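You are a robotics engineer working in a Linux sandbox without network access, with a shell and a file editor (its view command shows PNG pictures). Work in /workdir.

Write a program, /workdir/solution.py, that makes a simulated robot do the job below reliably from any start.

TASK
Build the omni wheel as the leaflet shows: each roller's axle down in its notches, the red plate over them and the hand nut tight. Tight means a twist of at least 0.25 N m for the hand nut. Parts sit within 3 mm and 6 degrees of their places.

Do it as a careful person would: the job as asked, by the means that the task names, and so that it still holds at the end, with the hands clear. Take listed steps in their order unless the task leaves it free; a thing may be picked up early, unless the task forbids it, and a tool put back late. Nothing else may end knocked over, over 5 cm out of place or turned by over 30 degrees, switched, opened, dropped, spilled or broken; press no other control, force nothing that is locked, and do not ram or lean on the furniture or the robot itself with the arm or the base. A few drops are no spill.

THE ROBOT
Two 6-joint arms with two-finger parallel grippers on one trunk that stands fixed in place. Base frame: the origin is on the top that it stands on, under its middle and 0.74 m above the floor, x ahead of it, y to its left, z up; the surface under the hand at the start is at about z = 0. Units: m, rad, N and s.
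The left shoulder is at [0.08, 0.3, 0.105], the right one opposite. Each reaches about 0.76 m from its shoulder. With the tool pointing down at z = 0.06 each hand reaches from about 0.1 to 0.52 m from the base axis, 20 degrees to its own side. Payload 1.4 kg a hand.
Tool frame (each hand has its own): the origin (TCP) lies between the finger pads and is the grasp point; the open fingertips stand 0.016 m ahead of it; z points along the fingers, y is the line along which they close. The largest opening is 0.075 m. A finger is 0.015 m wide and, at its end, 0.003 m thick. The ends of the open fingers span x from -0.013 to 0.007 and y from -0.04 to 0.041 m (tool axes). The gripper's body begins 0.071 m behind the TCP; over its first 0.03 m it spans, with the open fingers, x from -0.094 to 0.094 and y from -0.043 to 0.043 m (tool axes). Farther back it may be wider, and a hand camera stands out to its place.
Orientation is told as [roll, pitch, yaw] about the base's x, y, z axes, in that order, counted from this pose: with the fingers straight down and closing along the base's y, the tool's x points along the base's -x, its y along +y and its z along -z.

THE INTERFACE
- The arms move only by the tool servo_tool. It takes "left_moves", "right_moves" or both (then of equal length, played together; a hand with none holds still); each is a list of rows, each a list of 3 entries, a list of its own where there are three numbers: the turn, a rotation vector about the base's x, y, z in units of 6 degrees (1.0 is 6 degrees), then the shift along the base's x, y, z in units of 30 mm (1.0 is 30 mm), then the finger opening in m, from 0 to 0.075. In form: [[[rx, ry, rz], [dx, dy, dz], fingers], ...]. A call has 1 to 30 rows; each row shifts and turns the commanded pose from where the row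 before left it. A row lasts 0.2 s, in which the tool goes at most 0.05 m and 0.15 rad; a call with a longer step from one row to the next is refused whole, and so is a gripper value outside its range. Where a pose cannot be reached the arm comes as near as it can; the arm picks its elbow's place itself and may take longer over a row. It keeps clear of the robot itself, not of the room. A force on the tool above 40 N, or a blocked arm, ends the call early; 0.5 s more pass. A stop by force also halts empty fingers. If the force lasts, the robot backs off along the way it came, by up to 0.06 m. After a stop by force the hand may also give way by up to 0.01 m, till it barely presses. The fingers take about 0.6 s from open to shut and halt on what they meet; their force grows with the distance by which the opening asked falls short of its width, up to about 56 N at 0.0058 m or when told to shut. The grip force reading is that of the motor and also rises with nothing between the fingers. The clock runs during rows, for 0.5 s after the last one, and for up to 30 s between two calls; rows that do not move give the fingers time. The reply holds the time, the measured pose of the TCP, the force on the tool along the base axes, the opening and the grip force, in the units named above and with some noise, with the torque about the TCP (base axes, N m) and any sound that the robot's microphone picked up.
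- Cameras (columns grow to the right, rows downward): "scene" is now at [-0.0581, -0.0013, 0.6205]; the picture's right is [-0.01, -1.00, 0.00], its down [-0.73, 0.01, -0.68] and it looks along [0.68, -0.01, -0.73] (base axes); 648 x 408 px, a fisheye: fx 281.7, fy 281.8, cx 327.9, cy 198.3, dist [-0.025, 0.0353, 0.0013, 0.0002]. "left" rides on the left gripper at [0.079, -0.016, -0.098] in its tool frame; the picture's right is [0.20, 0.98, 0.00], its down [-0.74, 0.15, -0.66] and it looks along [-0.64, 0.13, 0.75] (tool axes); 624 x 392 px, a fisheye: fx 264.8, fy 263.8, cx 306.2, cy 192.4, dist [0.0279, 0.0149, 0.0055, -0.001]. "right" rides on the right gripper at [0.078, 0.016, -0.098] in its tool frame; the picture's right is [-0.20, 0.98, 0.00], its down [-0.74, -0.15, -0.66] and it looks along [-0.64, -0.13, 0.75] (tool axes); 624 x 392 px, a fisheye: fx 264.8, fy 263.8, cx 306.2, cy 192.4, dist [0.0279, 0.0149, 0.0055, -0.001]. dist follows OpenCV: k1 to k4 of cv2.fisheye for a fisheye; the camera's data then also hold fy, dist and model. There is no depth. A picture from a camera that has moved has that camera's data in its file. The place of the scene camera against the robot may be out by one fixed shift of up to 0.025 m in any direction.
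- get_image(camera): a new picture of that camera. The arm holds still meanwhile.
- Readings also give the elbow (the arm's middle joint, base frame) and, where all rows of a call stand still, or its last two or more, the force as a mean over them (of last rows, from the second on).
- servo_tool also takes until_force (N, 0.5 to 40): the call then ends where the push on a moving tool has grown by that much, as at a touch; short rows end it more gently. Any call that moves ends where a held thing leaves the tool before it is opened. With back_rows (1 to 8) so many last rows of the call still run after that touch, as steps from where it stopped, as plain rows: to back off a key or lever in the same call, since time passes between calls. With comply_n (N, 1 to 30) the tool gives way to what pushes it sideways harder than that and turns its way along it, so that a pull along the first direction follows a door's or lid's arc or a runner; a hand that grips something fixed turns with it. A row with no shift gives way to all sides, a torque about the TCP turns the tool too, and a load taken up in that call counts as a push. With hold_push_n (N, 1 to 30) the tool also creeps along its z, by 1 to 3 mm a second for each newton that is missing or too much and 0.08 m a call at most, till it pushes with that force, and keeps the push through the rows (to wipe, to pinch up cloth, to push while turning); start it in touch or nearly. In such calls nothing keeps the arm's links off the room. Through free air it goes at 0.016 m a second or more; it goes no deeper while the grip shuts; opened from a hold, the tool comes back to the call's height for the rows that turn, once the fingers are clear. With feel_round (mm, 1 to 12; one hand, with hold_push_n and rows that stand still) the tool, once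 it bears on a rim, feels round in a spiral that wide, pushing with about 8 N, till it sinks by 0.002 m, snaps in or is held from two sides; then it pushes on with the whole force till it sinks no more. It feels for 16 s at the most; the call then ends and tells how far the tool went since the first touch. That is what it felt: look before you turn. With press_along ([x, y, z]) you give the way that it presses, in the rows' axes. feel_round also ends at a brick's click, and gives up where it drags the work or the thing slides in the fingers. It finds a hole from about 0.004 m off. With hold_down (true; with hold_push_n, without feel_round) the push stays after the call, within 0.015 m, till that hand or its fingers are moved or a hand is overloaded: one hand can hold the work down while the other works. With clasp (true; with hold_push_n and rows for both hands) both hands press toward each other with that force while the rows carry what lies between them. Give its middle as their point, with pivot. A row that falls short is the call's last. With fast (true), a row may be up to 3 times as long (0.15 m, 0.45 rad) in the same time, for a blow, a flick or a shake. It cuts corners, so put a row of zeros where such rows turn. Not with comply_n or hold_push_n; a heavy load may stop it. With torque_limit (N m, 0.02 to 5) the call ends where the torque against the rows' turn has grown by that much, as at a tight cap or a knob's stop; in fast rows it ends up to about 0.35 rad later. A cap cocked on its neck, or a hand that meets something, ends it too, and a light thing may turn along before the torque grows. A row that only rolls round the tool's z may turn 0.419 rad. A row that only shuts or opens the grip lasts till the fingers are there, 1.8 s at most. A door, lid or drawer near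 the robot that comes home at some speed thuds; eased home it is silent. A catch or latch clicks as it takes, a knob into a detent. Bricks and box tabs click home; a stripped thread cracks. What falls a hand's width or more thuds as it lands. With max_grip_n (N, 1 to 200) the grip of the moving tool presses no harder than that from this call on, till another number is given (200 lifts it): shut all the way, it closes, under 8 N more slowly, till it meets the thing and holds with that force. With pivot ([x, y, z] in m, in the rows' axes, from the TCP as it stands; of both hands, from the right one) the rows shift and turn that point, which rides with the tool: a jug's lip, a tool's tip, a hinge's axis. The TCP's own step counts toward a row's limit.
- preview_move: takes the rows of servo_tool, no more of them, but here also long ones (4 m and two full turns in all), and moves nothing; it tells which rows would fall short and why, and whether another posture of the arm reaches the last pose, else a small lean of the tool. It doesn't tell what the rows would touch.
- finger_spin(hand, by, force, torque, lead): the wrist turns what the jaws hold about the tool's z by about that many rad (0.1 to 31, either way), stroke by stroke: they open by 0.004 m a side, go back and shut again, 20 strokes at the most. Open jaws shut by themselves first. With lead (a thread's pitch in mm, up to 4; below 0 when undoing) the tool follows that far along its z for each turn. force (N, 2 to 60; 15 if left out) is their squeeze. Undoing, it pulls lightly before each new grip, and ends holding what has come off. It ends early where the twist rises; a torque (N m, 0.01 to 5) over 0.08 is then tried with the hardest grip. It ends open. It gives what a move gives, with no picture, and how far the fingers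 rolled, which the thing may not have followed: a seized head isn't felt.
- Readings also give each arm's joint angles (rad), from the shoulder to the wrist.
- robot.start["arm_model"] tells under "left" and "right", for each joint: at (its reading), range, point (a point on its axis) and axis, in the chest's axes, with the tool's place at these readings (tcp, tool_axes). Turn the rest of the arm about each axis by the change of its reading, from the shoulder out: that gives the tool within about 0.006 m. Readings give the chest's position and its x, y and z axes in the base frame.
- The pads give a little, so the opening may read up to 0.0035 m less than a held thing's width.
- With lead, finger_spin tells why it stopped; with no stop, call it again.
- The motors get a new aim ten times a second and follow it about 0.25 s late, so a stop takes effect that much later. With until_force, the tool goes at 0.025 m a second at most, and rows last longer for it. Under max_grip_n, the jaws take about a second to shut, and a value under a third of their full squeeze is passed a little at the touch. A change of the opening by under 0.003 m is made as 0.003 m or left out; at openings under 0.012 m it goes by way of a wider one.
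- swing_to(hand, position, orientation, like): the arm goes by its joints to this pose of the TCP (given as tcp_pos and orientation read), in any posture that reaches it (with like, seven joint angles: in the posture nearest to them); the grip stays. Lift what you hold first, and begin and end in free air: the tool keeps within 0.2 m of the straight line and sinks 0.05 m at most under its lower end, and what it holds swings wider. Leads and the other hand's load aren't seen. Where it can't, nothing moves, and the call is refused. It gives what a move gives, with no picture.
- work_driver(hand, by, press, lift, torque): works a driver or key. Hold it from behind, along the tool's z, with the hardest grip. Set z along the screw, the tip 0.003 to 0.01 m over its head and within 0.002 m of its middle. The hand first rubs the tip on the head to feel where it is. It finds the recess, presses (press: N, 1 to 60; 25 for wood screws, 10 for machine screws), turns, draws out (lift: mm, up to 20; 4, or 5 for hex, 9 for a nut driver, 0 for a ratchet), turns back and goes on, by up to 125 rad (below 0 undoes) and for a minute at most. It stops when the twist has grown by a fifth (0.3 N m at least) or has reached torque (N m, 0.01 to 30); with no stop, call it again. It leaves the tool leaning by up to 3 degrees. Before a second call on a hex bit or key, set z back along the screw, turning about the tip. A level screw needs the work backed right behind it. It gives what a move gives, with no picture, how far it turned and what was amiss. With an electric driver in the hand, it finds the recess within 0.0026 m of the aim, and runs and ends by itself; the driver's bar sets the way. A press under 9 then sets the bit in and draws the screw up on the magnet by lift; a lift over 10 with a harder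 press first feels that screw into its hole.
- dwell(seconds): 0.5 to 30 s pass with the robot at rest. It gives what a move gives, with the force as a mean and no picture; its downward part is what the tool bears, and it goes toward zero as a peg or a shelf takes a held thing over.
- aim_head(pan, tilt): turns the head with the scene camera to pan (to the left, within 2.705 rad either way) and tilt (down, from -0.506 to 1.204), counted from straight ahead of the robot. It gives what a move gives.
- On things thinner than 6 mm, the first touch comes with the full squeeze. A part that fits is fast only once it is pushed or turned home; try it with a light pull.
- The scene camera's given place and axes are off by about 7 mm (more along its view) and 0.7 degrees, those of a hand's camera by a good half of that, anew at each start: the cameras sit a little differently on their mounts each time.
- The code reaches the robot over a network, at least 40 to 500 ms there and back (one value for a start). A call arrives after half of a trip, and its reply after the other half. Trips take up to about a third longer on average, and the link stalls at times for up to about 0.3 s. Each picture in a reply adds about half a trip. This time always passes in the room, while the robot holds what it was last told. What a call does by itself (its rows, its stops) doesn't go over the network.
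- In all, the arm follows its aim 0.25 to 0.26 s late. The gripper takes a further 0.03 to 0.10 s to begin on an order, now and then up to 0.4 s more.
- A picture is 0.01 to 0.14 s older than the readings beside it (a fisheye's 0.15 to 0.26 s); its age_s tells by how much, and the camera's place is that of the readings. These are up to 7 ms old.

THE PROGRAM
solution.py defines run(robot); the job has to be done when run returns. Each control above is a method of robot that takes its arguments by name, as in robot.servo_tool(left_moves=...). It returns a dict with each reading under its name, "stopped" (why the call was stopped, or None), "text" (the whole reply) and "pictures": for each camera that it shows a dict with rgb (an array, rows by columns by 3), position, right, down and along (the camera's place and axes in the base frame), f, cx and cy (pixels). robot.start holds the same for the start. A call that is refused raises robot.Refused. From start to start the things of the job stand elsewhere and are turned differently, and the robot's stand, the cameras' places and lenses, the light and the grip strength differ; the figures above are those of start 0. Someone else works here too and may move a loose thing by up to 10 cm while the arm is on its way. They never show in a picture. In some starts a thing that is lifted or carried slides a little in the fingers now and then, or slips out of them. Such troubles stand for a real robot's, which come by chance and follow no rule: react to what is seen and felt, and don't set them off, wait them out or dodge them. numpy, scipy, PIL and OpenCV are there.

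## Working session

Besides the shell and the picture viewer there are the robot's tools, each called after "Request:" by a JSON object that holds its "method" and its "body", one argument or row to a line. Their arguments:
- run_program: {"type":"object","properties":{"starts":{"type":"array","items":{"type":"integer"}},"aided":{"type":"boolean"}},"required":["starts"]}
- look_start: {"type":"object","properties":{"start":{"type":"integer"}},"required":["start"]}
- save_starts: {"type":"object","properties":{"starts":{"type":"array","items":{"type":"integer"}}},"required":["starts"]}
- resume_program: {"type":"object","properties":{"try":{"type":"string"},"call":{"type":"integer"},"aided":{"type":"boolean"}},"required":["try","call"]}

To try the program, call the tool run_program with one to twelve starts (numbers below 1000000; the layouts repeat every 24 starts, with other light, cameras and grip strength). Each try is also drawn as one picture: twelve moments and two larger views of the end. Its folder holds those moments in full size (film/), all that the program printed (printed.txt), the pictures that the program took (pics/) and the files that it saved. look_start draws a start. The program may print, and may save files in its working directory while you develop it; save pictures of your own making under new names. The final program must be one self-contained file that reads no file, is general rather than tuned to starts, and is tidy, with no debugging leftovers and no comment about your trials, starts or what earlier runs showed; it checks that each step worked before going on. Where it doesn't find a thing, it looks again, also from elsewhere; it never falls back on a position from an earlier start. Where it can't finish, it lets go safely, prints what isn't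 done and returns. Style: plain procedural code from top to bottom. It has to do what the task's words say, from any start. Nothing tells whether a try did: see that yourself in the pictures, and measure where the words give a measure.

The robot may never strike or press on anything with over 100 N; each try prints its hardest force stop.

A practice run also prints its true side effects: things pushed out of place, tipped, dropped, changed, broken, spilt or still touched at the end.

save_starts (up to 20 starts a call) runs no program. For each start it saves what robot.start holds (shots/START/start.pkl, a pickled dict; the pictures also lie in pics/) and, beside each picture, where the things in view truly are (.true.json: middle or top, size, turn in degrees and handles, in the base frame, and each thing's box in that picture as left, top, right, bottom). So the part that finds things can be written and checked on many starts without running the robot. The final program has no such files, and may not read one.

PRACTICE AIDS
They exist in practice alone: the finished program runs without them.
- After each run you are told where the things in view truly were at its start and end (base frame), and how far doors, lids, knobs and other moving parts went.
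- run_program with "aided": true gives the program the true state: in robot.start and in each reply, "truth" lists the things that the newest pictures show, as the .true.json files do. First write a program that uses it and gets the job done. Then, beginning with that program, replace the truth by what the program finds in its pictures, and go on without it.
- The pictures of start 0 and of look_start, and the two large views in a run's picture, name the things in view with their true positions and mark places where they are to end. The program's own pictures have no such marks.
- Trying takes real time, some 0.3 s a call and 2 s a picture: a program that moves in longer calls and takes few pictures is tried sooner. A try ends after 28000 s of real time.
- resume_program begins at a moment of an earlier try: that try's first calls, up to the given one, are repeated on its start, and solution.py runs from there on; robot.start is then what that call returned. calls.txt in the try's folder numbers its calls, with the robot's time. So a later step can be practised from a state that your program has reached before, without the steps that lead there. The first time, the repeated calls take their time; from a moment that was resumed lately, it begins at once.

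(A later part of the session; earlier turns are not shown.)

View /workdir/dev/m.png

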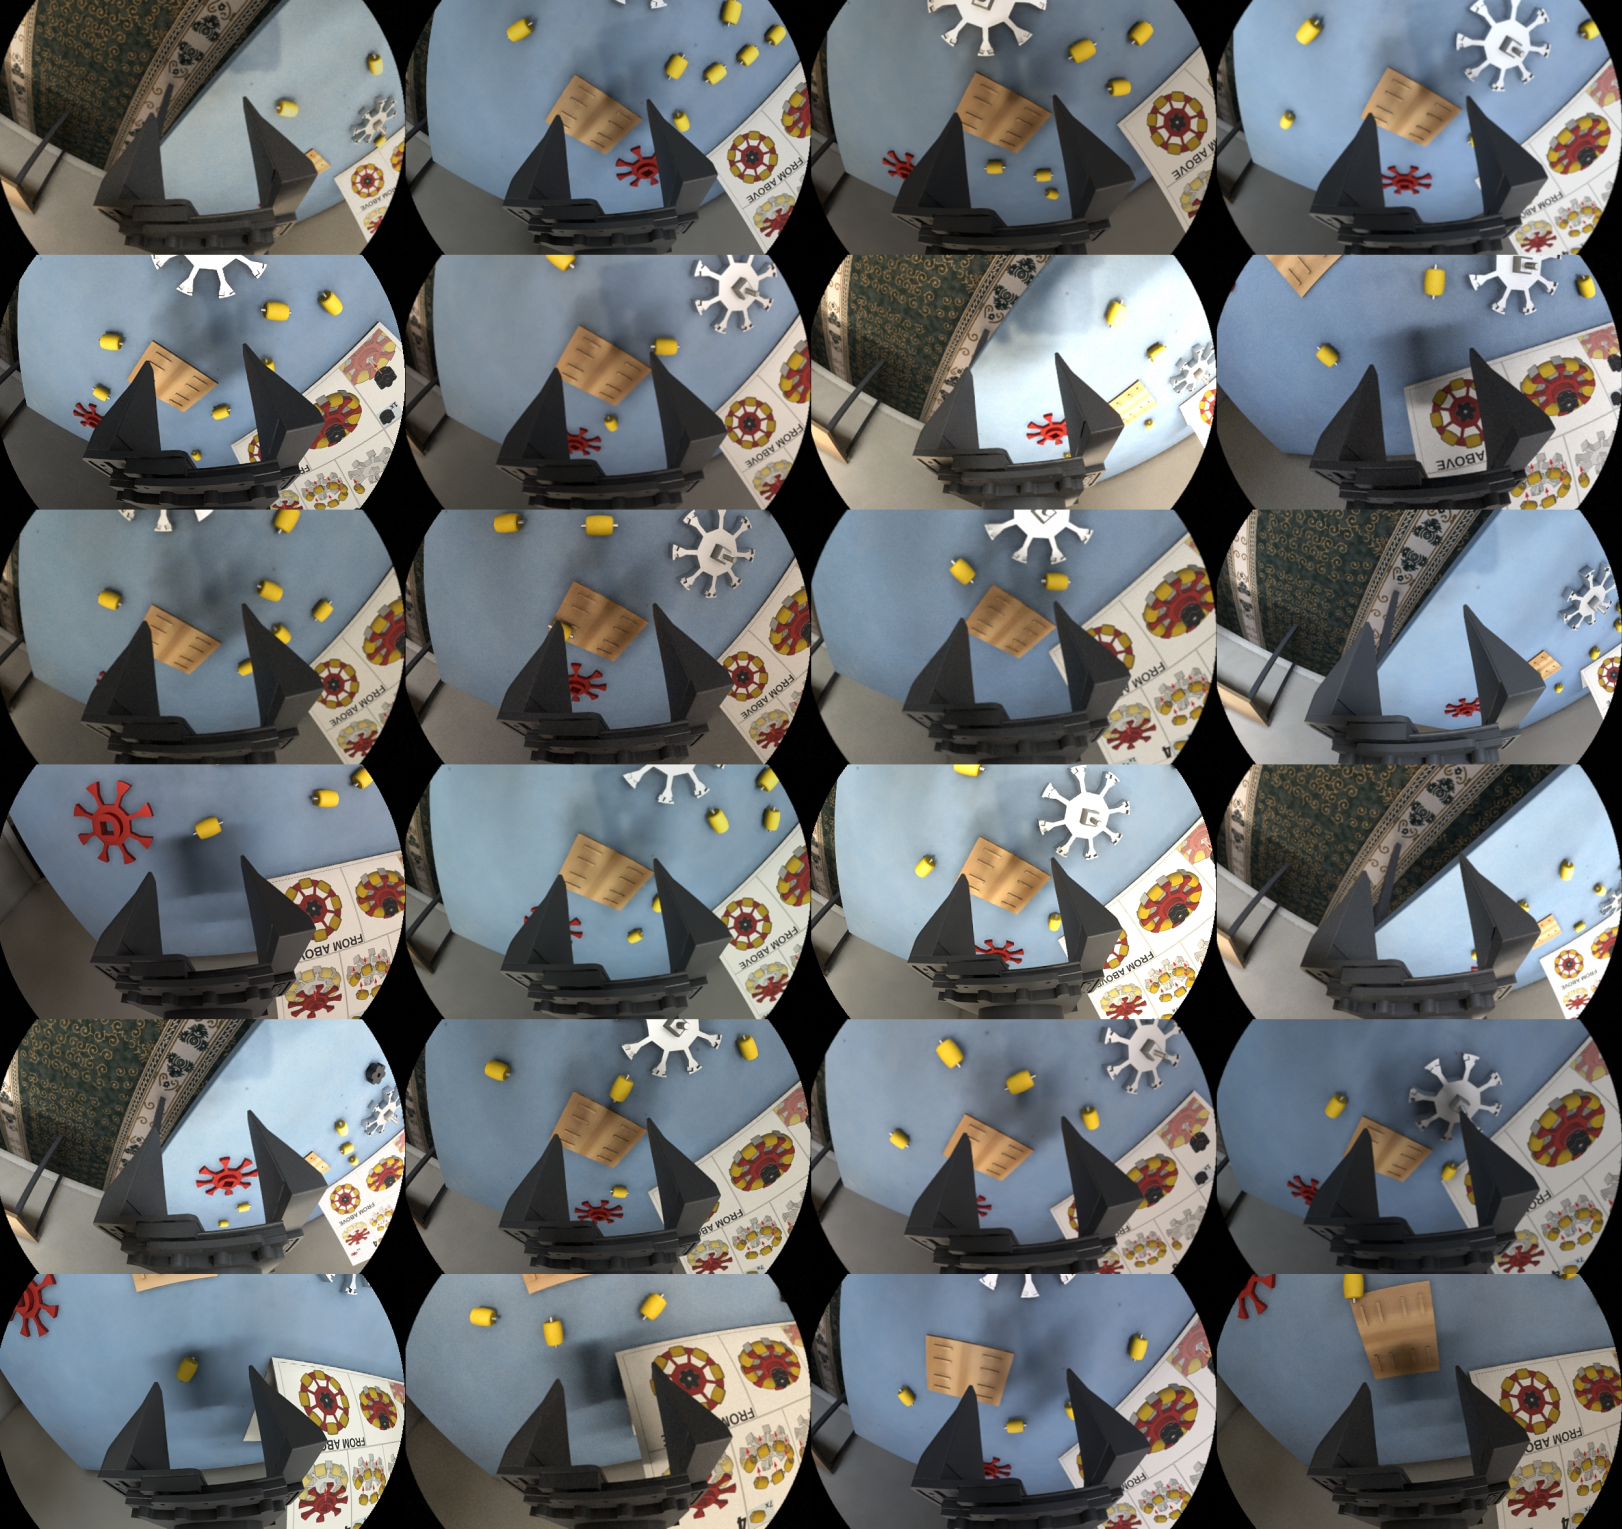

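```bash
cd /workdir; cat > dev/core.py <<'E'
import numpy as np, cv2, pickle, time
from scipy.spatial.transform import Rotation as Rot
DOWN=np.diag([-1.,1,-1])
BASE={'left':np.array([0.06,0.3,0.]),'right':np.array([0.06,-0.3,0.])}
def Rx(a): c,s=np.cos(a),np.sin(a); return np.array([[1,0,0],[0,c,-s],[0,s,c]])
def Ry(a): c,s=np.cos(a),np.sin(a); return np.array([[c,0,s],[0,1,0],[-s,0,c]])
def Rz(a): c,s=np.cos(a),np.sin(a); return np.array([[c,-s,0],[s,c,0],[0,0,1]])
def pose(R,p):
    T=np.eye(4);T[:3,:3]=R;T[:3,3]=p;return T
inv=np.linalg.inv
def wrap(a,per=2*np.pi): return (a+per/2)%per-per/2
WOFF=np.array([0.044,0,0.1663])
def fk(h,q):
    R=Rz(q[0]);p=BASE[h]+R@[0.02,0,0.105]
    R=R@Ry(q[1]);p=p+R@[0,0,0.264]
    R=R@Ry(q[2]);p=p+R@[0.245,0,0.06]
    R=R@Ry(q[3]);p=p+R@[0,0,-0.074]
    R=R@Rx(q[4])@Rz(q[5])@DOWN
    return pose(R,p+R@WOFF)
def ik(h,T):
    w=T[:3,3]-T[:3,:3]@WOFF-BASE[h]
    q0=np.arctan2(w[1],w[0])
    M=Rz(-q0)@T[:3,:3]@DOWN
    s=np.arctan2(M[0,2],M[2,2]);q4=-np.arcsin(np.clip(M[1,2],-1,1));q5=np.arctan2(M[1,0],M[1,1])
    x=np.hypot(w[0],w[1])-0.02+0.074*np.sin(s);z=w[2]-0.105+0.074*np.cos(s)
    a,b,d=0.264,np.hypot(0.245,0.06),np.hypot(x,z)
    if d>a+b or d<0.02: return None
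    q1=np.arctan2(x,z)-np.arccos((a*a+d*d-b*b)/(2*a*d))
    q2=np.pi-np.arccos((a*a+b*b-d*d)/(2*a*b))-np.arctan2(0.245,0.06)
    return np.array([q0,q1,q2,s-q1-q2,q4,q5])
def joints(h,r):
    j=r[h+'_joint angles'];s=1 if h=='left' else -1
    return np.array([-s*j[0],j[1],j[3]-np.pi/2,j[4]-np.pi/2,s*(j[5]-np.pi/2),s*j[6]])
def read(h,r): return pose(Rot.from_euler('xyz',r[h+'_orientation']).as_matrix()@DOWN,r[h+'_tcp_pos'])
def campose(c):
    u,_,v=np.linalg.svd(np.array([c['right'],c['down'],c['along']]).T);return pose(u@v,c['position'])
def project(c,P):
    r=np.hypot(P[...,0],P[...,1])+1e-12;t=np.arctan2(r,P[...,2]);k=c['dist'];t2=t*t
    s=t*(1+t2*(k[0]+t2*(k[1]+t2*(k[2]+t2*k[3]))))/r
    return np.stack([c['f']*s*P[...,0]+c['cx'],c['fy']*s*P[...,1]+c['cy']],-1)
def rays(c,uv):
    uv=np.asarray(uv,float);x=(uv[...,0]-c['cx'])/c['f'];y=(uv[...,1]-c['cy'])/c['fy'];d=np.hypot(x,y)+1e-12;t=d.copy();k=c['dist']
    for i in range(8):
        t2=t*t;t=t-(t*(1+t2*(k[0]+t2*(k[1]+t2*(k[2]+t2*k[3]))))-d)/(1+t2*(3*k[0]+t2*(5*k[1]+t2*(7*k[2]+9*t2*k[3]))))
    return np.stack([np.sin(t)*x/d,np.sin(t)*y/d,np.cos(t)],-1)
def tf(T,P): return np.asarray(P)@T[:3,:3].T+T[:3,3]
class Rig:
    def __init__(s,robot): s.robot=robot;s.r=robot.start;s.log=[('start',{},robot.start)];s.g={'left':0.075,'right':0.075}
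    def call(s,n,**k):
        r=getattr(s.robot,n)(**k);s.log.append((n,k,r))
        if 'right_tcp_pos' in r: s.r=r
        if r['stopped']: print('STOP',n,r['stopped'])
        return r
    def rows(s,h,Ts,g=None,step=0.04,hold=0):
        A=read(h,s.r);rows=[]
        if g is not None: s.g[h]=g
        for B in Ts:
            d=B[:3,3]-A[:3,3];w=Rot.from_matrix(B[:3,:3]@A[:3,:3].T).as_rotvec()
            n=int(max(1,np.ceil(np.linalg.norm(d)/step),np.ceil(np.linalg.norm(w)/0.14)))
            rows+=[[list(w/n/np.radians(6)),list(d/n/0.03),s.g[h]]]*n;A=B
        return rows+[[[0,0,0],[0,0,0],s.g[h]]]*hold
    def go(s,h,*Ts,g=None,step=0.04,hold=0,**k):
        rows=s.rows(h,Ts,g,step,hold)
        for i in range(0,len(rows),30): r=s.call('servo_tool',**{h+'_moves':rows[i:i+30]},**k)
        return r
    def goq(s,h,T,**k):
        a,b=ik(h,read(h,s.r)),ik(h,T);n=int(np.ceil(np.abs(b-a).max()/0.25))
        return s.go(h,*[fk(h,a+(b-a)*(i+1)/n) for i in range(n)],**k)
    def pic(s,c): return s.call('get_image',camera=c)
    def save(s): pickle.dump(s.log,open('log.pkl','wb'))
E
cat > solution.py <<'E'
import sys; sys.path.insert(0,'/workdir/dev')
from core import *
def run(robot):
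    g=Rig(robot);h='right';t0=time.time()
    hub=np.array([t for t in robot.start['truth'] if 'hub' in t['name']][0]['centre'])
    X=inv(read(h,g.r))@campose(robot.start['pictures'][h])
    rng=np.random.default_rng(1);az=np.arctan2(*(hub-BASE[h])[1::-1])
    for yaw in list(np.linspace(0,-1.8,5))+list(np.linspace(-1.8,1.8,14))+list(np.linspace(1.8,0,5)):
        for k in range(100):
            R=Rz(az+yaw)@Ry(rng.uniform(-0.2,0.6))@Rx(rng.uniform(-0.2,0.2))@DOWN
            T=pose(R,hub*[1,1,0]+[0,0,0.015]-R@[rng.uniform(0.0,0.03),rng.uniform(-.02,.02),rng.uniform(0.06,0.08)])
            q=ik(h,T)
            if q is not None and q[3]<-0.06 and abs(q[5])<2 and T[2,3]>0.062: break
        else: continue
        g.goq(h,T);g.pic(h)
    T=pose(Rz(az)@DOWN,hub*[1,1,0]+[0,0,0.09]);g.goq(h,T);g.pic(h)
    for i in range(50):
        q=ik(h,read(h,g.r))+rng.normal(size=6)*[.008,.008,.008,.015,.015,.015]
        g.go(h,fk(h,q),hold=i%2*2)
        if i%10==9: g.pic(h)
    g.save();print(t0,time.time())
E
```

```text
(no output)
```

Request:
{"method": "run_program", "body": {
  "starts": [9,18,21],
  "aided": true
}}

```text
start 9: the program ran to its end; ended at 103 s after 105 calls; force stops 0; side effects: none; picture: runs/005_start9/film.png
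truly, at the start (base frame, m): omni wheel hub middle [0.269, -0.307, 0.026], turned -83.0 degrees; rubber roller middle [0.273, -0.015, 0.012], turned -7.0 degrees; rubber roller middle [0.338, -0.182, 0.012], turned 147.0 degrees; rubber roller middle [0.188, -0.079, 0.017], turned 35.0 degrees; rubber roller middle [0.43, -0.206, 0.012], turned -118.0 degrees; rubber roller middle [0.579, -0.24, 0.012], turned -61.0 degrees; rubber roller middle [0.473, -0.112, 0.012], turned -36.0 degrees; rubber roller middle [0.509, -0.182, 0.012], turned 42.0 degrees; rubber roller middle [0.403, -0.43, 0.012], turned -125.0 degrees; clamp plate middle [0.628, -0.536, 0.009], turned 87.0 degrees; hand nut middle [0.127, 0.089, 0.009], turned 154.0 degrees; roller rack middle [0.508, -0.361, 0.004], turned -45.0 degrees; leaflet middle [0.548, 0.057, 0.133], turned -33.0 degrees; roller rack middle [0.158, -0.073, 0.004], turned -16.0 degrees
truly, at the end (base frame, m): omni wheel hub middle [0.269, -0.307, 0.026], turned -83.0 degrees; rubber roller middle [0.273, -0.015, 0.012], turned -7.0 degrees; rubber roller middle [0.338, -0.182, 0.012], turned 147.0 degrees; rubber roller middle [0.188, -0.079, 0.017], turned 35.0 degrees; rubber roller middle [0.43, -0.206, 0.012], turned -118.0 degrees; rubber roller middle [0.579, -0.24, 0.012], turned -61.0 degrees; rubber roller middle [0.473, -0.112, 0.012], turned -36.0 degrees; rubber roller middle [0.509, -0.182, 0.012], turned 42.0 degrees; rubber roller middle [0.403, -0.43, 0.012], turned -125.0 degrees; clamp plate middle [0.628, -0.536, 0.009], turned 87.0 degrees; hand nut middle [0.127, 0.089, 0.009], turned 154.0 degrees; roller rack middle [0.508, -0.361, 0.004], turned -45.0 degrees; roller rack middle [0.158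, -0.073, 0.004], turned -16.0 degrees; leaflet middle [0.548, 0.057, 0.133], turned -33.0 degrees
1798085065.640794 1798085151.974604

start 18: the program ran to its end; ended at 128 s after 105 calls; force stops 0; side effects: none; picture: runs/005_start18/film.png
truly, at the start (base frame, m): omni wheel hub middle [0.332, -0.197, 0.026], turned -46.0 degrees; rubber roller middle [0.089, 0.041, 0.012], turned 172.0 degrees; rubber roller middle [0.368, -0.085, 0.012], turned -149.0 degrees; rubber roller middle [0.201, 0.152, 0.012], turned -39.0 degrees; rubber roller middle [0.402, -0.273, 0.012], turned -38.0 degrees; rubber roller middle [0.224, -0.244, 0.012], turned 87.0 degrees; rubber roller middle [0.625, -0.319, 0.012], turned -117.0 degrees; rubber roller middle [0.253, -0.32, 0.012], turned -122.0 degrees; rubber roller middle [0.326, -0.425, 0.012], turned -130.0 degrees; clamp plate middle [0.726, -0.392, 0.009], turned 39.0 degrees; hand nut middle [0.281, 0.054, 0.009], turned 50.0 degrees; roller rack middle [0.473, -0.326, 0.004], turned -45.0 degrees; leaflet middle [0.615, -0.03, 0.133], turned -56.0 degrees; roller rack middle [0.169, -0.022, 0.004], turned -45.0 degrees
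truly, at the end (base frame, m): omni wheel hub middle [0.423, -0.159, 0.026], turned -49.0 degrees; rubber roller middle [0.089, 0.041, 0.012], turned 172.0 degrees; rubber roller middle [0.368, -0.085, 0.012], turned -149.0 degrees; rubber roller middle [0.201, 0.152, 0.012], turned -39.0 degrees; rubber roller middle [0.402, -0.273, 0.012], turned -38.0 degrees; rubber roller middle [0.224, -0.244, 0.012], turned 87.0 degrees; rubber roller middle [0.625, -0.319, 0.012], turned -117.0 degrees; rubber roller middle [0.253, -0.32, 0.012], turned -122.0 degrees; rubber roller middle [0.326, -0.425, 0.012], turned -130.0 degrees; clamp plate middle [0.726, -0.392, 0.009], turned 39.0 degrees; hand nut middle [0.281, 0.054, 0.009], turned 50.0 degrees; roller rack middle [0.473, -0.326, 0.004], turned -45.0 degrees; roller rack middle [0.169, -0.022, 0.004], turned -45.0 degrees; leaflet middle [0.615, -0.03, 0.133], turned -56.0 degrees
1798085064.0373683 1798085158.8843014

start 21: the program ran to its end; ended at 143 s after 105 calls; force stops 0; side effects: none; picture: runs/005_start21/film.png
truly, at the start (base frame, m): omni wheel hub middle [0.272, -0.078, 0.026], turned 113.0 degrees; rubber roller middle [0.183, 0.246, 0.012], turned -50.0 degrees; rubber roller middle [0.254, 0.226, 0.012], turned 125.0 degrees; rubber roller middle [0.395, 0.154, 0.012], turned -140.0 degrees; rubber roller middle [0.135, 0.032, 0.012], turned 178.0 degrees; rubber roller middle [0.102, -0.111, 0.012], turned 84.0 degrees; rubber roller middle [0.258, -0.22, 0.012], turned 7.0 degrees; rubber roller middle [0.435, -0.323, 0.012], turned 144.0 degrees; rubber roller middle [0.047, -0.11, 0.012], turned 52.0 degrees; clamp plate middle [0.258, -0.548, 0.009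], turned -108.0 degrees; hand nut middle [0.323, 0.265, 0.009], turned -149.0 degrees; roller rack middle [0.254, -0.315, 0.004], turned -90.0 degrees; roller rack middle [0.254, 0.115, 0.004], turned -90.0 degrees; leaflet middle [0.574, -0.014, 0.133], turned -103.0 degrees
truly, at the end (base frame, m): omni wheel hub middle [0.272, -0.078, 0.026], turned 113.0 degrees; rubber roller middle [0.183, 0.246, 0.012], turned -50.0 degrees; rubber roller middle [0.254, 0.226, 0.012], turned 125.0 degrees; rubber roller middle [0.395, 0.154, 0.012], turned -140.0 degrees; rubber roller middle [0.135, 0.032, 0.012], turned 178.0 degrees; rubber roller middle [0.102, -0.111, 0.012], turned 84.0 degrees; rubber roller middle [0.258, -0.22, 0.012], turned 7.0 degrees; rubber roller middle [0.435, -0.323, 0.012], turned 144.0 degrees; rubber roller middle [0.047, -0.11, 0.012], turned 52.0 degrees; clamp plate middle [0.258, -0.548, 0.009], turned -108.0 degrees; hand nut middle [0.323, 0.265, 0.009], turned -149.0 degrees; roller rack middle [0.254, 0.115, 0.004], turned -90.0 degrees; roller rack middle [0.254, -0.315, 0.004], turned -90.0 degrees; leaflet middle [0.574, -0.014, 0.133], turned -103.0 degrees
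1798085064.9120717 1798085166.1426017
```

```bash
cd /workdir; cat > dev/an1.py <<'E'
from core import *
np.set_printoptions(precision=1,suppress=True,linewidth=200)
import importlib.util; print(importlib.util.find_spec('matplotlib'))
im=np.full((900,1500,3),255,np.uint8)
for si,s in enumerate([9,18,21]):
    L=pickle.load(open(f'../runs/005_start{s}/log.pkl','rb'));h='right';prev=L[0][2];D=[];last=None
    for i,(n,k,r) in enumerate(L):
        hub=[t['centre'] for t in r.get('truth',[]) if 'hub' in t['name']]
        if hub!=last: print(s,i,n,hub,r.get('right_tcp_pos'));last=hub
        if n!='servo_tool': continue
        T=read(h,prev);q0=ik(h,T)
        for w,d,_ in k['right_moves']:
            T=pose(Rot.from_rotvec(np.array(w)*np.radians(6)).as_matrix()@T[:3,:3],T[:3,3]+np.array(d)*0.03)
        D.append([ik(h,T)-q0,ik(h,read(h,r))-q0,ik(h,read(h,r))-joints(h,r)]);prev=r
    D=np.array(D)*1000
    print('ik-joints',D[:,2].mean(0),D[:,2].std(0))
    for j in range(6):
        c=(125+250*j,150+300*si);cv2.line(im,(c[0]-120,c[1]),(c[0]+120,c[1]),0);cv2.line(im,(c[0],c[1]-140),(c[0],c[1]+140),0)
        for t in range(-20,21,10): cv2.line(im,(c[0]-3,c[1]+t*6),(c[0]+3,c[1]+t*6),0);cv2.line(im,(c[0]+t*3,c[1]-3),(c[0]+t*3,c[1]+3),0)
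        for i,d in enumerate(D):
            cv2.circle(im,(int(c[0]+np.clip(d[0,j]*3,-118,118)),int(c[1]-(d[0,j]-d[1,j])*6)),2,(0,0,255) if i<25 else (255,0,0) if i%2 else (0,160,0),-1)
cv2.imwrite('m.png',im)
E
cd dev; python3 an1.py
```

```text
None
9 0 start [[0.269, -0.307, 0.026]] [0.3985, -0.2966, 0.1218]
ik-joints [ 0.1 -0.1 -0.   0.  -0.2 -0.1] [0.8 0.9 0.8 0.8 0.8 1. ]
18 0 start [[0.332, -0.197, 0.026]] [0.397, -0.2966, 0.122]
18 1 servo_tool [[0.395, -0.171, 0.026]] [0.3588, -0.2195, 0.0766]
18 2 get_image [[0.423, -0.159, 0.026]] None
ik-joints [-0.2 -0.  -0.1  0.1  0.2  0.2] [0.8 0.8 1.1 1.  0.7 0.9]
21 0 start [[0.272, -0.078, 0.026]] [0.3981, -0.2966, 0.1215]
ik-joints [ 0.1  0.1 -0.2  0.2  0.  -0. ] [0.7 1.  1.1 0.9 0.9 0.9]
```

View /workdir/dev/m.png

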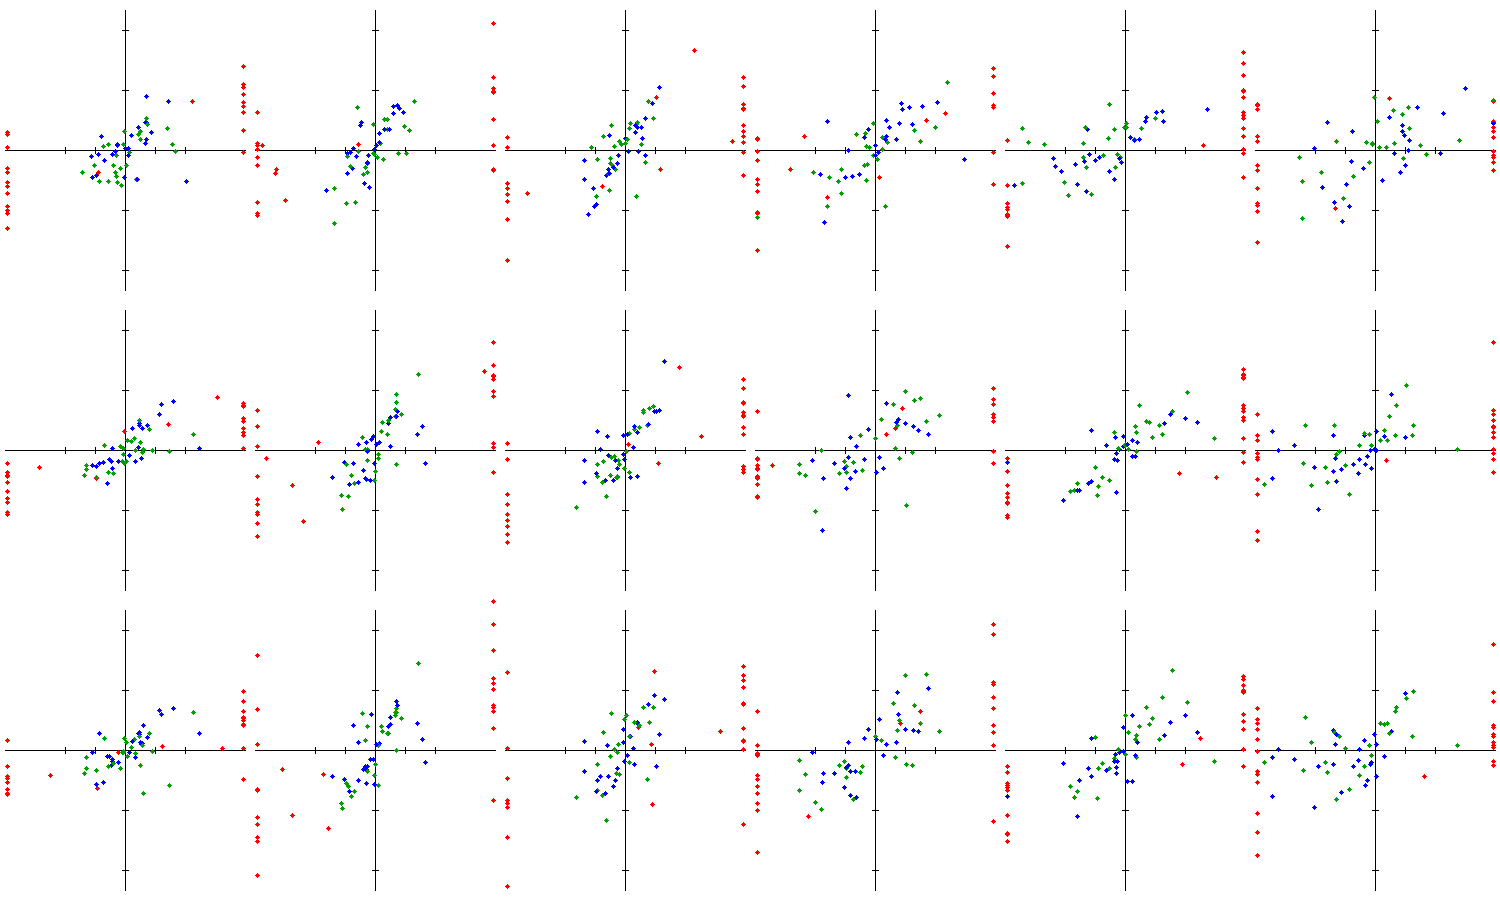

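```bash
cd /workdir; cat > solution.py <<'E'
import sys; sys.path.insert(0,'/workdir/dev')
from core import *
def run(robot):
    np.set_printoptions(precision=1,suppress=True,linewidth=200)
    g=Rig(robot);h='right'
    T0=pose(DOWN,[0.35,-0.3,0.1]);g.go(h,T0)
    def show(tag):
        T=read(h,g.r);print(tag,(T[:3,3]-T0[:3,3])*1000,np.array(g.r[h+'_orientation'])*1000,g.r[h+'_ft_force'])
    def mv(*ds,w=(0,0,0)):
        g.call('servo_tool',right_moves=[[list(np.array(w)/104.72),list(np.array(d)/30),0.075] for d in ds]);show(str(ds[:3])+str(len(ds))+(str(w) if any(w) else ''))
    show('start');g.call('dwell',seconds=2);show('dwell')
    for i in range(7): mv((0,1,0))
    g.call('dwell',seconds=2);show('dwell')
    for i in range(4): mv((0,-3,0))
    for i in range(6): mv((1,0,0))
    for i in range(4): mv((-3,0,0))
    for i in range(2): mv((0,0,0))
    for i in range(6): mv((0,0,-1))
    for i in range(4): mv((0,0,0),w=(0,0,5))
    for i in range(2): mv(*[(0,1,0)]*10)
    for i in range(2): mv(*[(0,-1,0)]*10)
    for i in range(2): mv((0,10,0),*[(0,0,0)]*10)
    for i in range(2): mv((0,-10,0))
    for i in range(2): mv((0,0,10))
    for i in range(2): mv((0,0,-10))
    g.save()
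E
```

```text
(no output)
```

Request:
{"method": "run_program", "body": {
  "starts": [9]
}}

```text
start 9: the program ran to its end; ended at 58 s after 48 calls; force stops 0; side effects: none; picture: runs/006_start9/film.png
truly, at the start (base frame, m): omni wheel hub middle [0.269, -0.307, 0.026], turned -83.0 degrees; rubber roller middle [0.273, -0.015, 0.012], turned -7.0 degrees; rubber roller middle [0.338, -0.182, 0.012], turned 147.0 degrees; rubber roller middle [0.188, -0.079, 0.017], turned 35.0 degrees; rubber roller middle [0.43, -0.206, 0.012], turned -118.0 degrees; rubber roller middle [0.579, -0.24, 0.012], turned -61.0 degrees; rubber roller middle [0.473, -0.112, 0.012], turned -36.0 degrees; rubber roller middle [0.509, -0.182, 0.012], turned 42.0 degrees; rubber roller middle [0.403, -0.43, 0.012], turned -125.0 degrees; clamp plate middle [0.628, -0.536, 0.009], turned 87.0 degrees; hand nut middle [0.127, 0.089, 0.009], turned 154.0 degrees; roller rack middle [0.508, -0.361, 0.004], turned -45.0 degrees; leaflet middle [0.548, 0.057, 0.133], turned -33.0 degrees; roller rack middle [0.158, -0.073, 0.004], turned -16.0 degrees
truly, at the end (base frame, m): omni wheel hub middle [0.269, -0.307, 0.026], turned -83.0 degrees; rubber roller middle [0.273, -0.015, 0.012], turned -7.0 degrees; rubber roller middle [0.338, -0.182, 0.012], turned 147.0 degrees; rubber roller middle [0.188, -0.079, 0.017], turned 35.0 degrees; rubber roller middle [0.43, -0.206, 0.012], turned -118.0 degrees; rubber roller middle [0.579, -0.24, 0.012], turned -61.0 degrees; rubber roller middle [0.473, -0.112, 0.012], turned -36.0 degrees; rubber roller middle [0.509, -0.182, 0.012], turned 42.0 degrees; rubber roller middle [0.403, -0.43, 0.012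], turned -125.0 degrees; clamp plate middle [0.628, -0.536, 0.009], turned 87.0 degrees; hand nut middle [0.127, 0.089, 0.009], turned 154.0 degrees; roller rack middle [0.508, -0.361, 0.004], turned -45.0 degrees; roller rack middle [0.158, -0.073, 0.004], turned -16.0 degrees; leaflet middle [0.548, 0.057, 0.133], turned -33.0 degrees
-1.1]
((0, -3, 0),)1 [-0.9  4.9 -0.6] [3. 7. 0.] [-4.3, 1.5, -2.2]
((0, -3, 0),)1 [-0.8  2.4 -0.8] [3. 7. 0.] [-0.1, 0.8, -1.2]
((0, -3, 0),)1 [-0.3  0.2 -0.9] [3. 5. 0.] [2.4, 1.5, 0.6]
((0, -3, 0),)1 [-0.8 -3.5 -0.7] [4. 7. 0.] [0.2, 0.2, -0.9]
((1, 0, 0),)1 [-0.7 -3.4 -0.7] [4. 5. 0.] [-0.8, 0.2, 0.4]
((1, 0, 0),)1 [ 0.2 -3.4 -0.8] [4. 3. 0.] [-1.5, 0.8, 0.8]
((1, 0, 0),)1 [ 1.6 -3.6 -0.2] [3. 2. 0.] [-4.7, 1.0, -1.9]
((1, 0, 0),)1 [ 2.5 -3.7  0.4] [ 4. -2.  0.] [-2.4, -0.3, -0.6]
((1, 0, 0),)1 [ 4.4 -3.8 -0.5] [4. 0. 0.] [-2.7, 1.4, -1.0]
((1, 0, 0),)1 [ 5.5 -3.9 -0.2] [ 4. -2.  0.] [-2.1, 0.2, -1.1]
((-3, 0, 0),)1 [ 4.4 -4.3 -1. ] [4. 2. 0.] [2.3, -0.6, 0.7]
((-3, 0, 0),)1 [ 2.1 -4.1 -0.8] [4. 3. 0.] [1.5, 0.4, 1.7]
((-3, 0, 0),)1 [-2.  -4.2 -1.4] [3. 7. 0.] [2.9, 0.5, 1.0]
((-3, 0, 0),)1 [-4.7 -3.7 -1.1] [3. 5. 2.] [2.9, -0.9, 2.5]
((0, 0, 0),)1 [-5.2 -4.2 -1.4] [4. 7. 2.] [1.9, 0.0, -0.1]
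((0, 0, 0),)1 [-5.5 -4.3 -1.5] [4. 7. 0.] [2.2, -0.1, 0.6]
((0, 0, -1),)1 [-5.5 -4.3 -1.5] [4. 7. 0.] [2.4, 1.1, 1.6]
((0, 0, -1),)1 [-5.7 -4.2 -3.3] [4. 9. 2.] [2.2, 1.0, 1.2]
((0, 0, -1),)1 [-6.2 -4.  -3.9] [4. 9. 2.] [2.0, 1.2, 0.9]
((0, 0, -1),)1 [-6.3 -4.6 -4.6] [4. 7. 0.] [5.5, 1.3, 1.6]
((0, 0, -1),)1 [-6.6 -4.7 -5.4] [4. 7. 0.] [-0.5, 1.4, 1.0]
((0, 0, -1),)1 [-6.5 -4.4 -5.7] [4. 7. 2.] [-2.4, 0.4, -1.1]
((0, 0, 0),)1(0, 0, 5) [-6.7 -3.8 -6.1] [4. 7. 4.] [-2.4, 0.1, 0.3]
((0, 0, 0),)1(0, 0, 5) [-6.3 -4.8 -6.1] [3. 4. 9.] [1.3, 0.4, 1.2]
((0, 0, 0),)1(0, 0, 5) [-6.4 -4.4 -6.6] [3. 4. 9.] [2.5, -0.1, 0.8]
((0, 0, 0),)1(0, 0, 5) [-6.5 -5.2 -6.3] [ 4.  3. 12.] [-4.4, 1.5, -0.7]
((0, 1, 0), (0, 1, 0), (0, 1, 0))10 [-6.1  5.  -6. ] [ 3.  2. 20.] [-5.0, -1.0, -2.1]
((0, 1, 0), (0, 1, 0), (0, 1, 0))10 [-6.3 14.3 -6.3] [ 3.  2. 20.] [-5.8, 0.0, -2.2]
((0, -1, 0), (0, -1, 0), (0, -1, 0))10 [-6.   6.7 -5.9] [ 3.  0. 19.] [0.8, 0.5, 0.3]
((0, -1, 0), (0, -1, 0), (0, -1, 0))10 [-5.9 -4.  -6.2] [ 3.  0. 19.] [-0.1, 1.2, 0.6]
((0, 10, 0), (0, 0, 0), (0, 0, 0))11 [-6.1  3.8 -6.3] [ 3.  2. 20.] [-0.3, 0.3, 0.1]
((0, 10, 0), (0, 0, 0), (0, 0, 0))11 [-6.7 13.7 -6.4] [ 3.  2. 20.] [-1.1, -1.0, -0.5]
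((0, -10, 0),)1 [-6.3  6.8 -6.2] [ 3.  2. 20.] [-2.0, -0.2, -0.4]
((0, -10, 0),)1 [-6.  -3.3 -5.9] [ 3.  0. 19.] [2.0, 0.4, 1.2]
((0, 0, 10),)1 [-5.5 -3.2  3. ] [ 3.  4. 19.] [-1.6, 0.3, -2.2]
((0, 0, 10),)1 [-6.1 -3.2 10.9] [ 3.  7. 19.] [0.0, -0.2, -1.4]
((0, 0, -10),)1 [-5.8 -3.1  4.3] [ 3.  4. 21.] [4.3, -0.1, 1.5]
((0, 0, -10),)1 [-6.  -3.7 -3.9] [ 4.  0. 19.] [1.8, 0.2, 2.1]
```

```bash
cd /workdir; cat runs/006_start9/printed.txt
```

```text
start [ 1.   0.7 -0.9] [ 3.  9. -1.] [5.4, 0.7, 1.2]
dwell [ 0.5  0.8 -1. ] [ 3. 11. -3.] [3.1, -0.4, 0.4]
((0, 1, 0),)1 [ 0.1  1.4 -2. ] [ 4. 13. -2.] [2.7, 0.4, 0.7]
((0, 1, 0),)1 [ 0.2  1.3 -0.9] [ 3.  7. -2.] [6.6, 0.4, 2.2]
((0, 1, 0),)1 [-0.3  2.6 -0.9] [3. 7. 2.] [2.5, -1.2, -0.1]
((0, 1, 0),)1 [-0.9  3.3 -0.7] [3. 7. 0.] [2.7, -0.2, 0.6]
((0, 1, 0),)1 [-1.1  4.5 -0.8] [3. 7. 0.] [0.6, -0.4, -1.3]
((0, 1, 0),)1 [-0.8  5.5 -0.6] [3. 8. 2.] [-1.2, -1.3, -0.3]
((0, 1, 0),)1 [-1.1  7.1 -0.5] [3. 7. 2.] [0.6, 0.5, -0.8]
dwell [-1.1  7.1 -0.5] [3. 7. 2.] [0.1, -0.7, -1.1]
((0, -3, 0),)1 [-0.9  4.9 -0.6] [3. 7. 0.] [-4.3, 1.5, -2.2]
((0, -3, 0),)1 [-0.8  2.4 -0.8] [3. 7. 0.] [-0.1, 0.8, -1.2]
((0, -3, 0),)1 [-0.3  0.2 -0.9] [3. 5. 0.] [2.4, 1.5, 0.6]
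((0, -3, 0),)1 [-0.8 -3.5 -0.7] [4. 7. 0.] [0.2, 0.2, -0.9]
((1, 0, 0),)1 [-0.7 -3.4 -0.7] [4. 5. 0.] [-0.8, 0.2, 0.4]
((1, 0, 0),)1 [ 0.2 -3.4 -0.8] [4. 3. 0.] [-1.5, 0.8, 0.8]
((1, 0, 0),)1 [ 1.6 -3.6 -0.2] [3. 2. 0.] [-4.7, 1.0, -1.9]
((1, 0, 0),)1 [ 2.5 -3.7  0.4] [ 4. -2.  0.] [-2.4, -0.3, -0.6]
((1, 0, 0),)1 [ 4.4 -3.8 -0.5] [4. 0. 0.] [-2.7, 1.4, -1.0]
((1, 0, 0),)1 [ 5.5 -3.9 -0.2] [ 4. -2.  0.] [-2.1, 0.2, -1.1]
((-3, 0, 0),)1 [ 4.4 -4.3 -1. ] [4. 2. 0.] [2.3, -0.6, 0.7]
((-3, 0, 0),)1 [ 2.1 -4.1 -0.8] [4. 3. 0.] [1.5, 0.4, 1.7]
((-3, 0, 0),)1 [-2.  -4.2 -1.4] [3. 7. 0.] [2.9, 0.5, 1.0]
((-3, 0, 0),)1 [-4.7 -3.7 -1.1] [3. 5. 2.] [2.9, -0.9, 2.5]
((0, 0, 0),)1 [-5.2 -4.2 -1.4] [4. 7. 2.] [1.9, 0.0, -0.1]
((0, 0, 0),)1 [-5.5 -4.3 -1.5] [4. 7. 0.] [2.2, -0.1, 0.6]
((0, 0, -1),)1 [-5.5 -4.3 -1.5] [4. 7. 0.] [2.4, 1.1, 1.6]
((0, 0, -1),)1 [-5.7 -4.2 -3.3] [4. 9. 2.] [2.2, 1.0, 1.2]
((0, 0, -1),)1 [-6.2 -4.  -3.9] [4. 9. 2.] [2.0, 1.2, 0.9]
((0, 0, -1),)1 [-6.3 -4.6 -4.6] [4. 7. 0.] [5.5, 1.3, 1.6]
((0, 0, -1),)1 [-6.6 -4.7 -5.4] [4. 7. 0.] [-0.5, 1.4, 1.0]
((0, 0, -1),)1 [-6.5 -4.4 -5.7] [4. 7. 2.] [-2.4, 0.4, -1.1]
((0, 0, 0),)1(0, 0, 5) [-6.7 -3.8 -6.1] [4. 7. 4.] [-2.4, 0.1, 0.3]
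((0, 0, 0),)1(0, 0, 5) [-6.3 -4.8 -6.1] [3. 4. 9.] [1.3, 0.4, 1.2]
((0, 0, 0),)1(0, 0, 5) [-6.4 -4.4 -6.6] [3. 4. 9.] [2.5, -0.1, 0.8]
((0, 0, 0),)1(0, 0, 5) [-6.5 -5.2 -6.3] [ 4.  3. 12.] [-4.4, 1.5, -0.7]
((0, 1, 0), (0, 1, 0), (0, 1, 0))10 [-6.1  5.  -6. ] [ 3.  2. 20.] [-5.0, -1.0, -2.1]
((0, 1, 0), (0, 1, 0), (0, 1, 0))10 [-6.3 14.3 -6.3] [ 3.  2. 20.] [-5.8, 0.0, -2.2]
((0, -1, 0), (0, -1, 0), (0, -1, 0))10 [-6.   6.7 -5.9] [ 3.  0. 19.] [0.8, 0.5, 0.3]
((0, -1, 0), (0, -1, 0), (0, -1, 0))10 [-5.9 -4.  -6.2] [ 3.  0. 19.] [-0.1, 1.2, 0.6]
((0, 10, 0), (0, 0, 0), (0, 0, 0))11 [-6.1  3.8 -6.3] [ 3.  2. 20.] [-0.3, 0.3, 0.1]
((0, 10, 0), (0, 0, 0), (0, 0, 0))11 [-6.7 13.7 -6.4] [ 3.  2. 20.] [-1.1, -1.0, -0.5]
((0, -10, 0),)1 [-6.3  6.8 -6.2] [ 3.  2. 20.] [-2.0, -0.2, -0.4]
((0, -10, 0),)1 [-6.  -3.3 -5.9] [ 3.  0. 19.] [2.0, 0.4, 1.2]
((0, 0, 10),)1 [-5.5 -3.2  3. ] [ 3.  4. 19.] [-1.6, 0.3, -2.2]
((0, 0, 10),)1 [-6.1 -3.2 10.9] [ 3.  7. 19.] [0.0, -0.2, -1.4]
((0, 0, -10),)1 [-5.8 -3.1  4.3] [ 3.  4. 21.] [4.3, -0.1, 1.5]
((0, 0, -10),)1 [-6.  -3.7 -3.9] [ 4.  0. 19.] [1.8, 0.2, 2.1]
```

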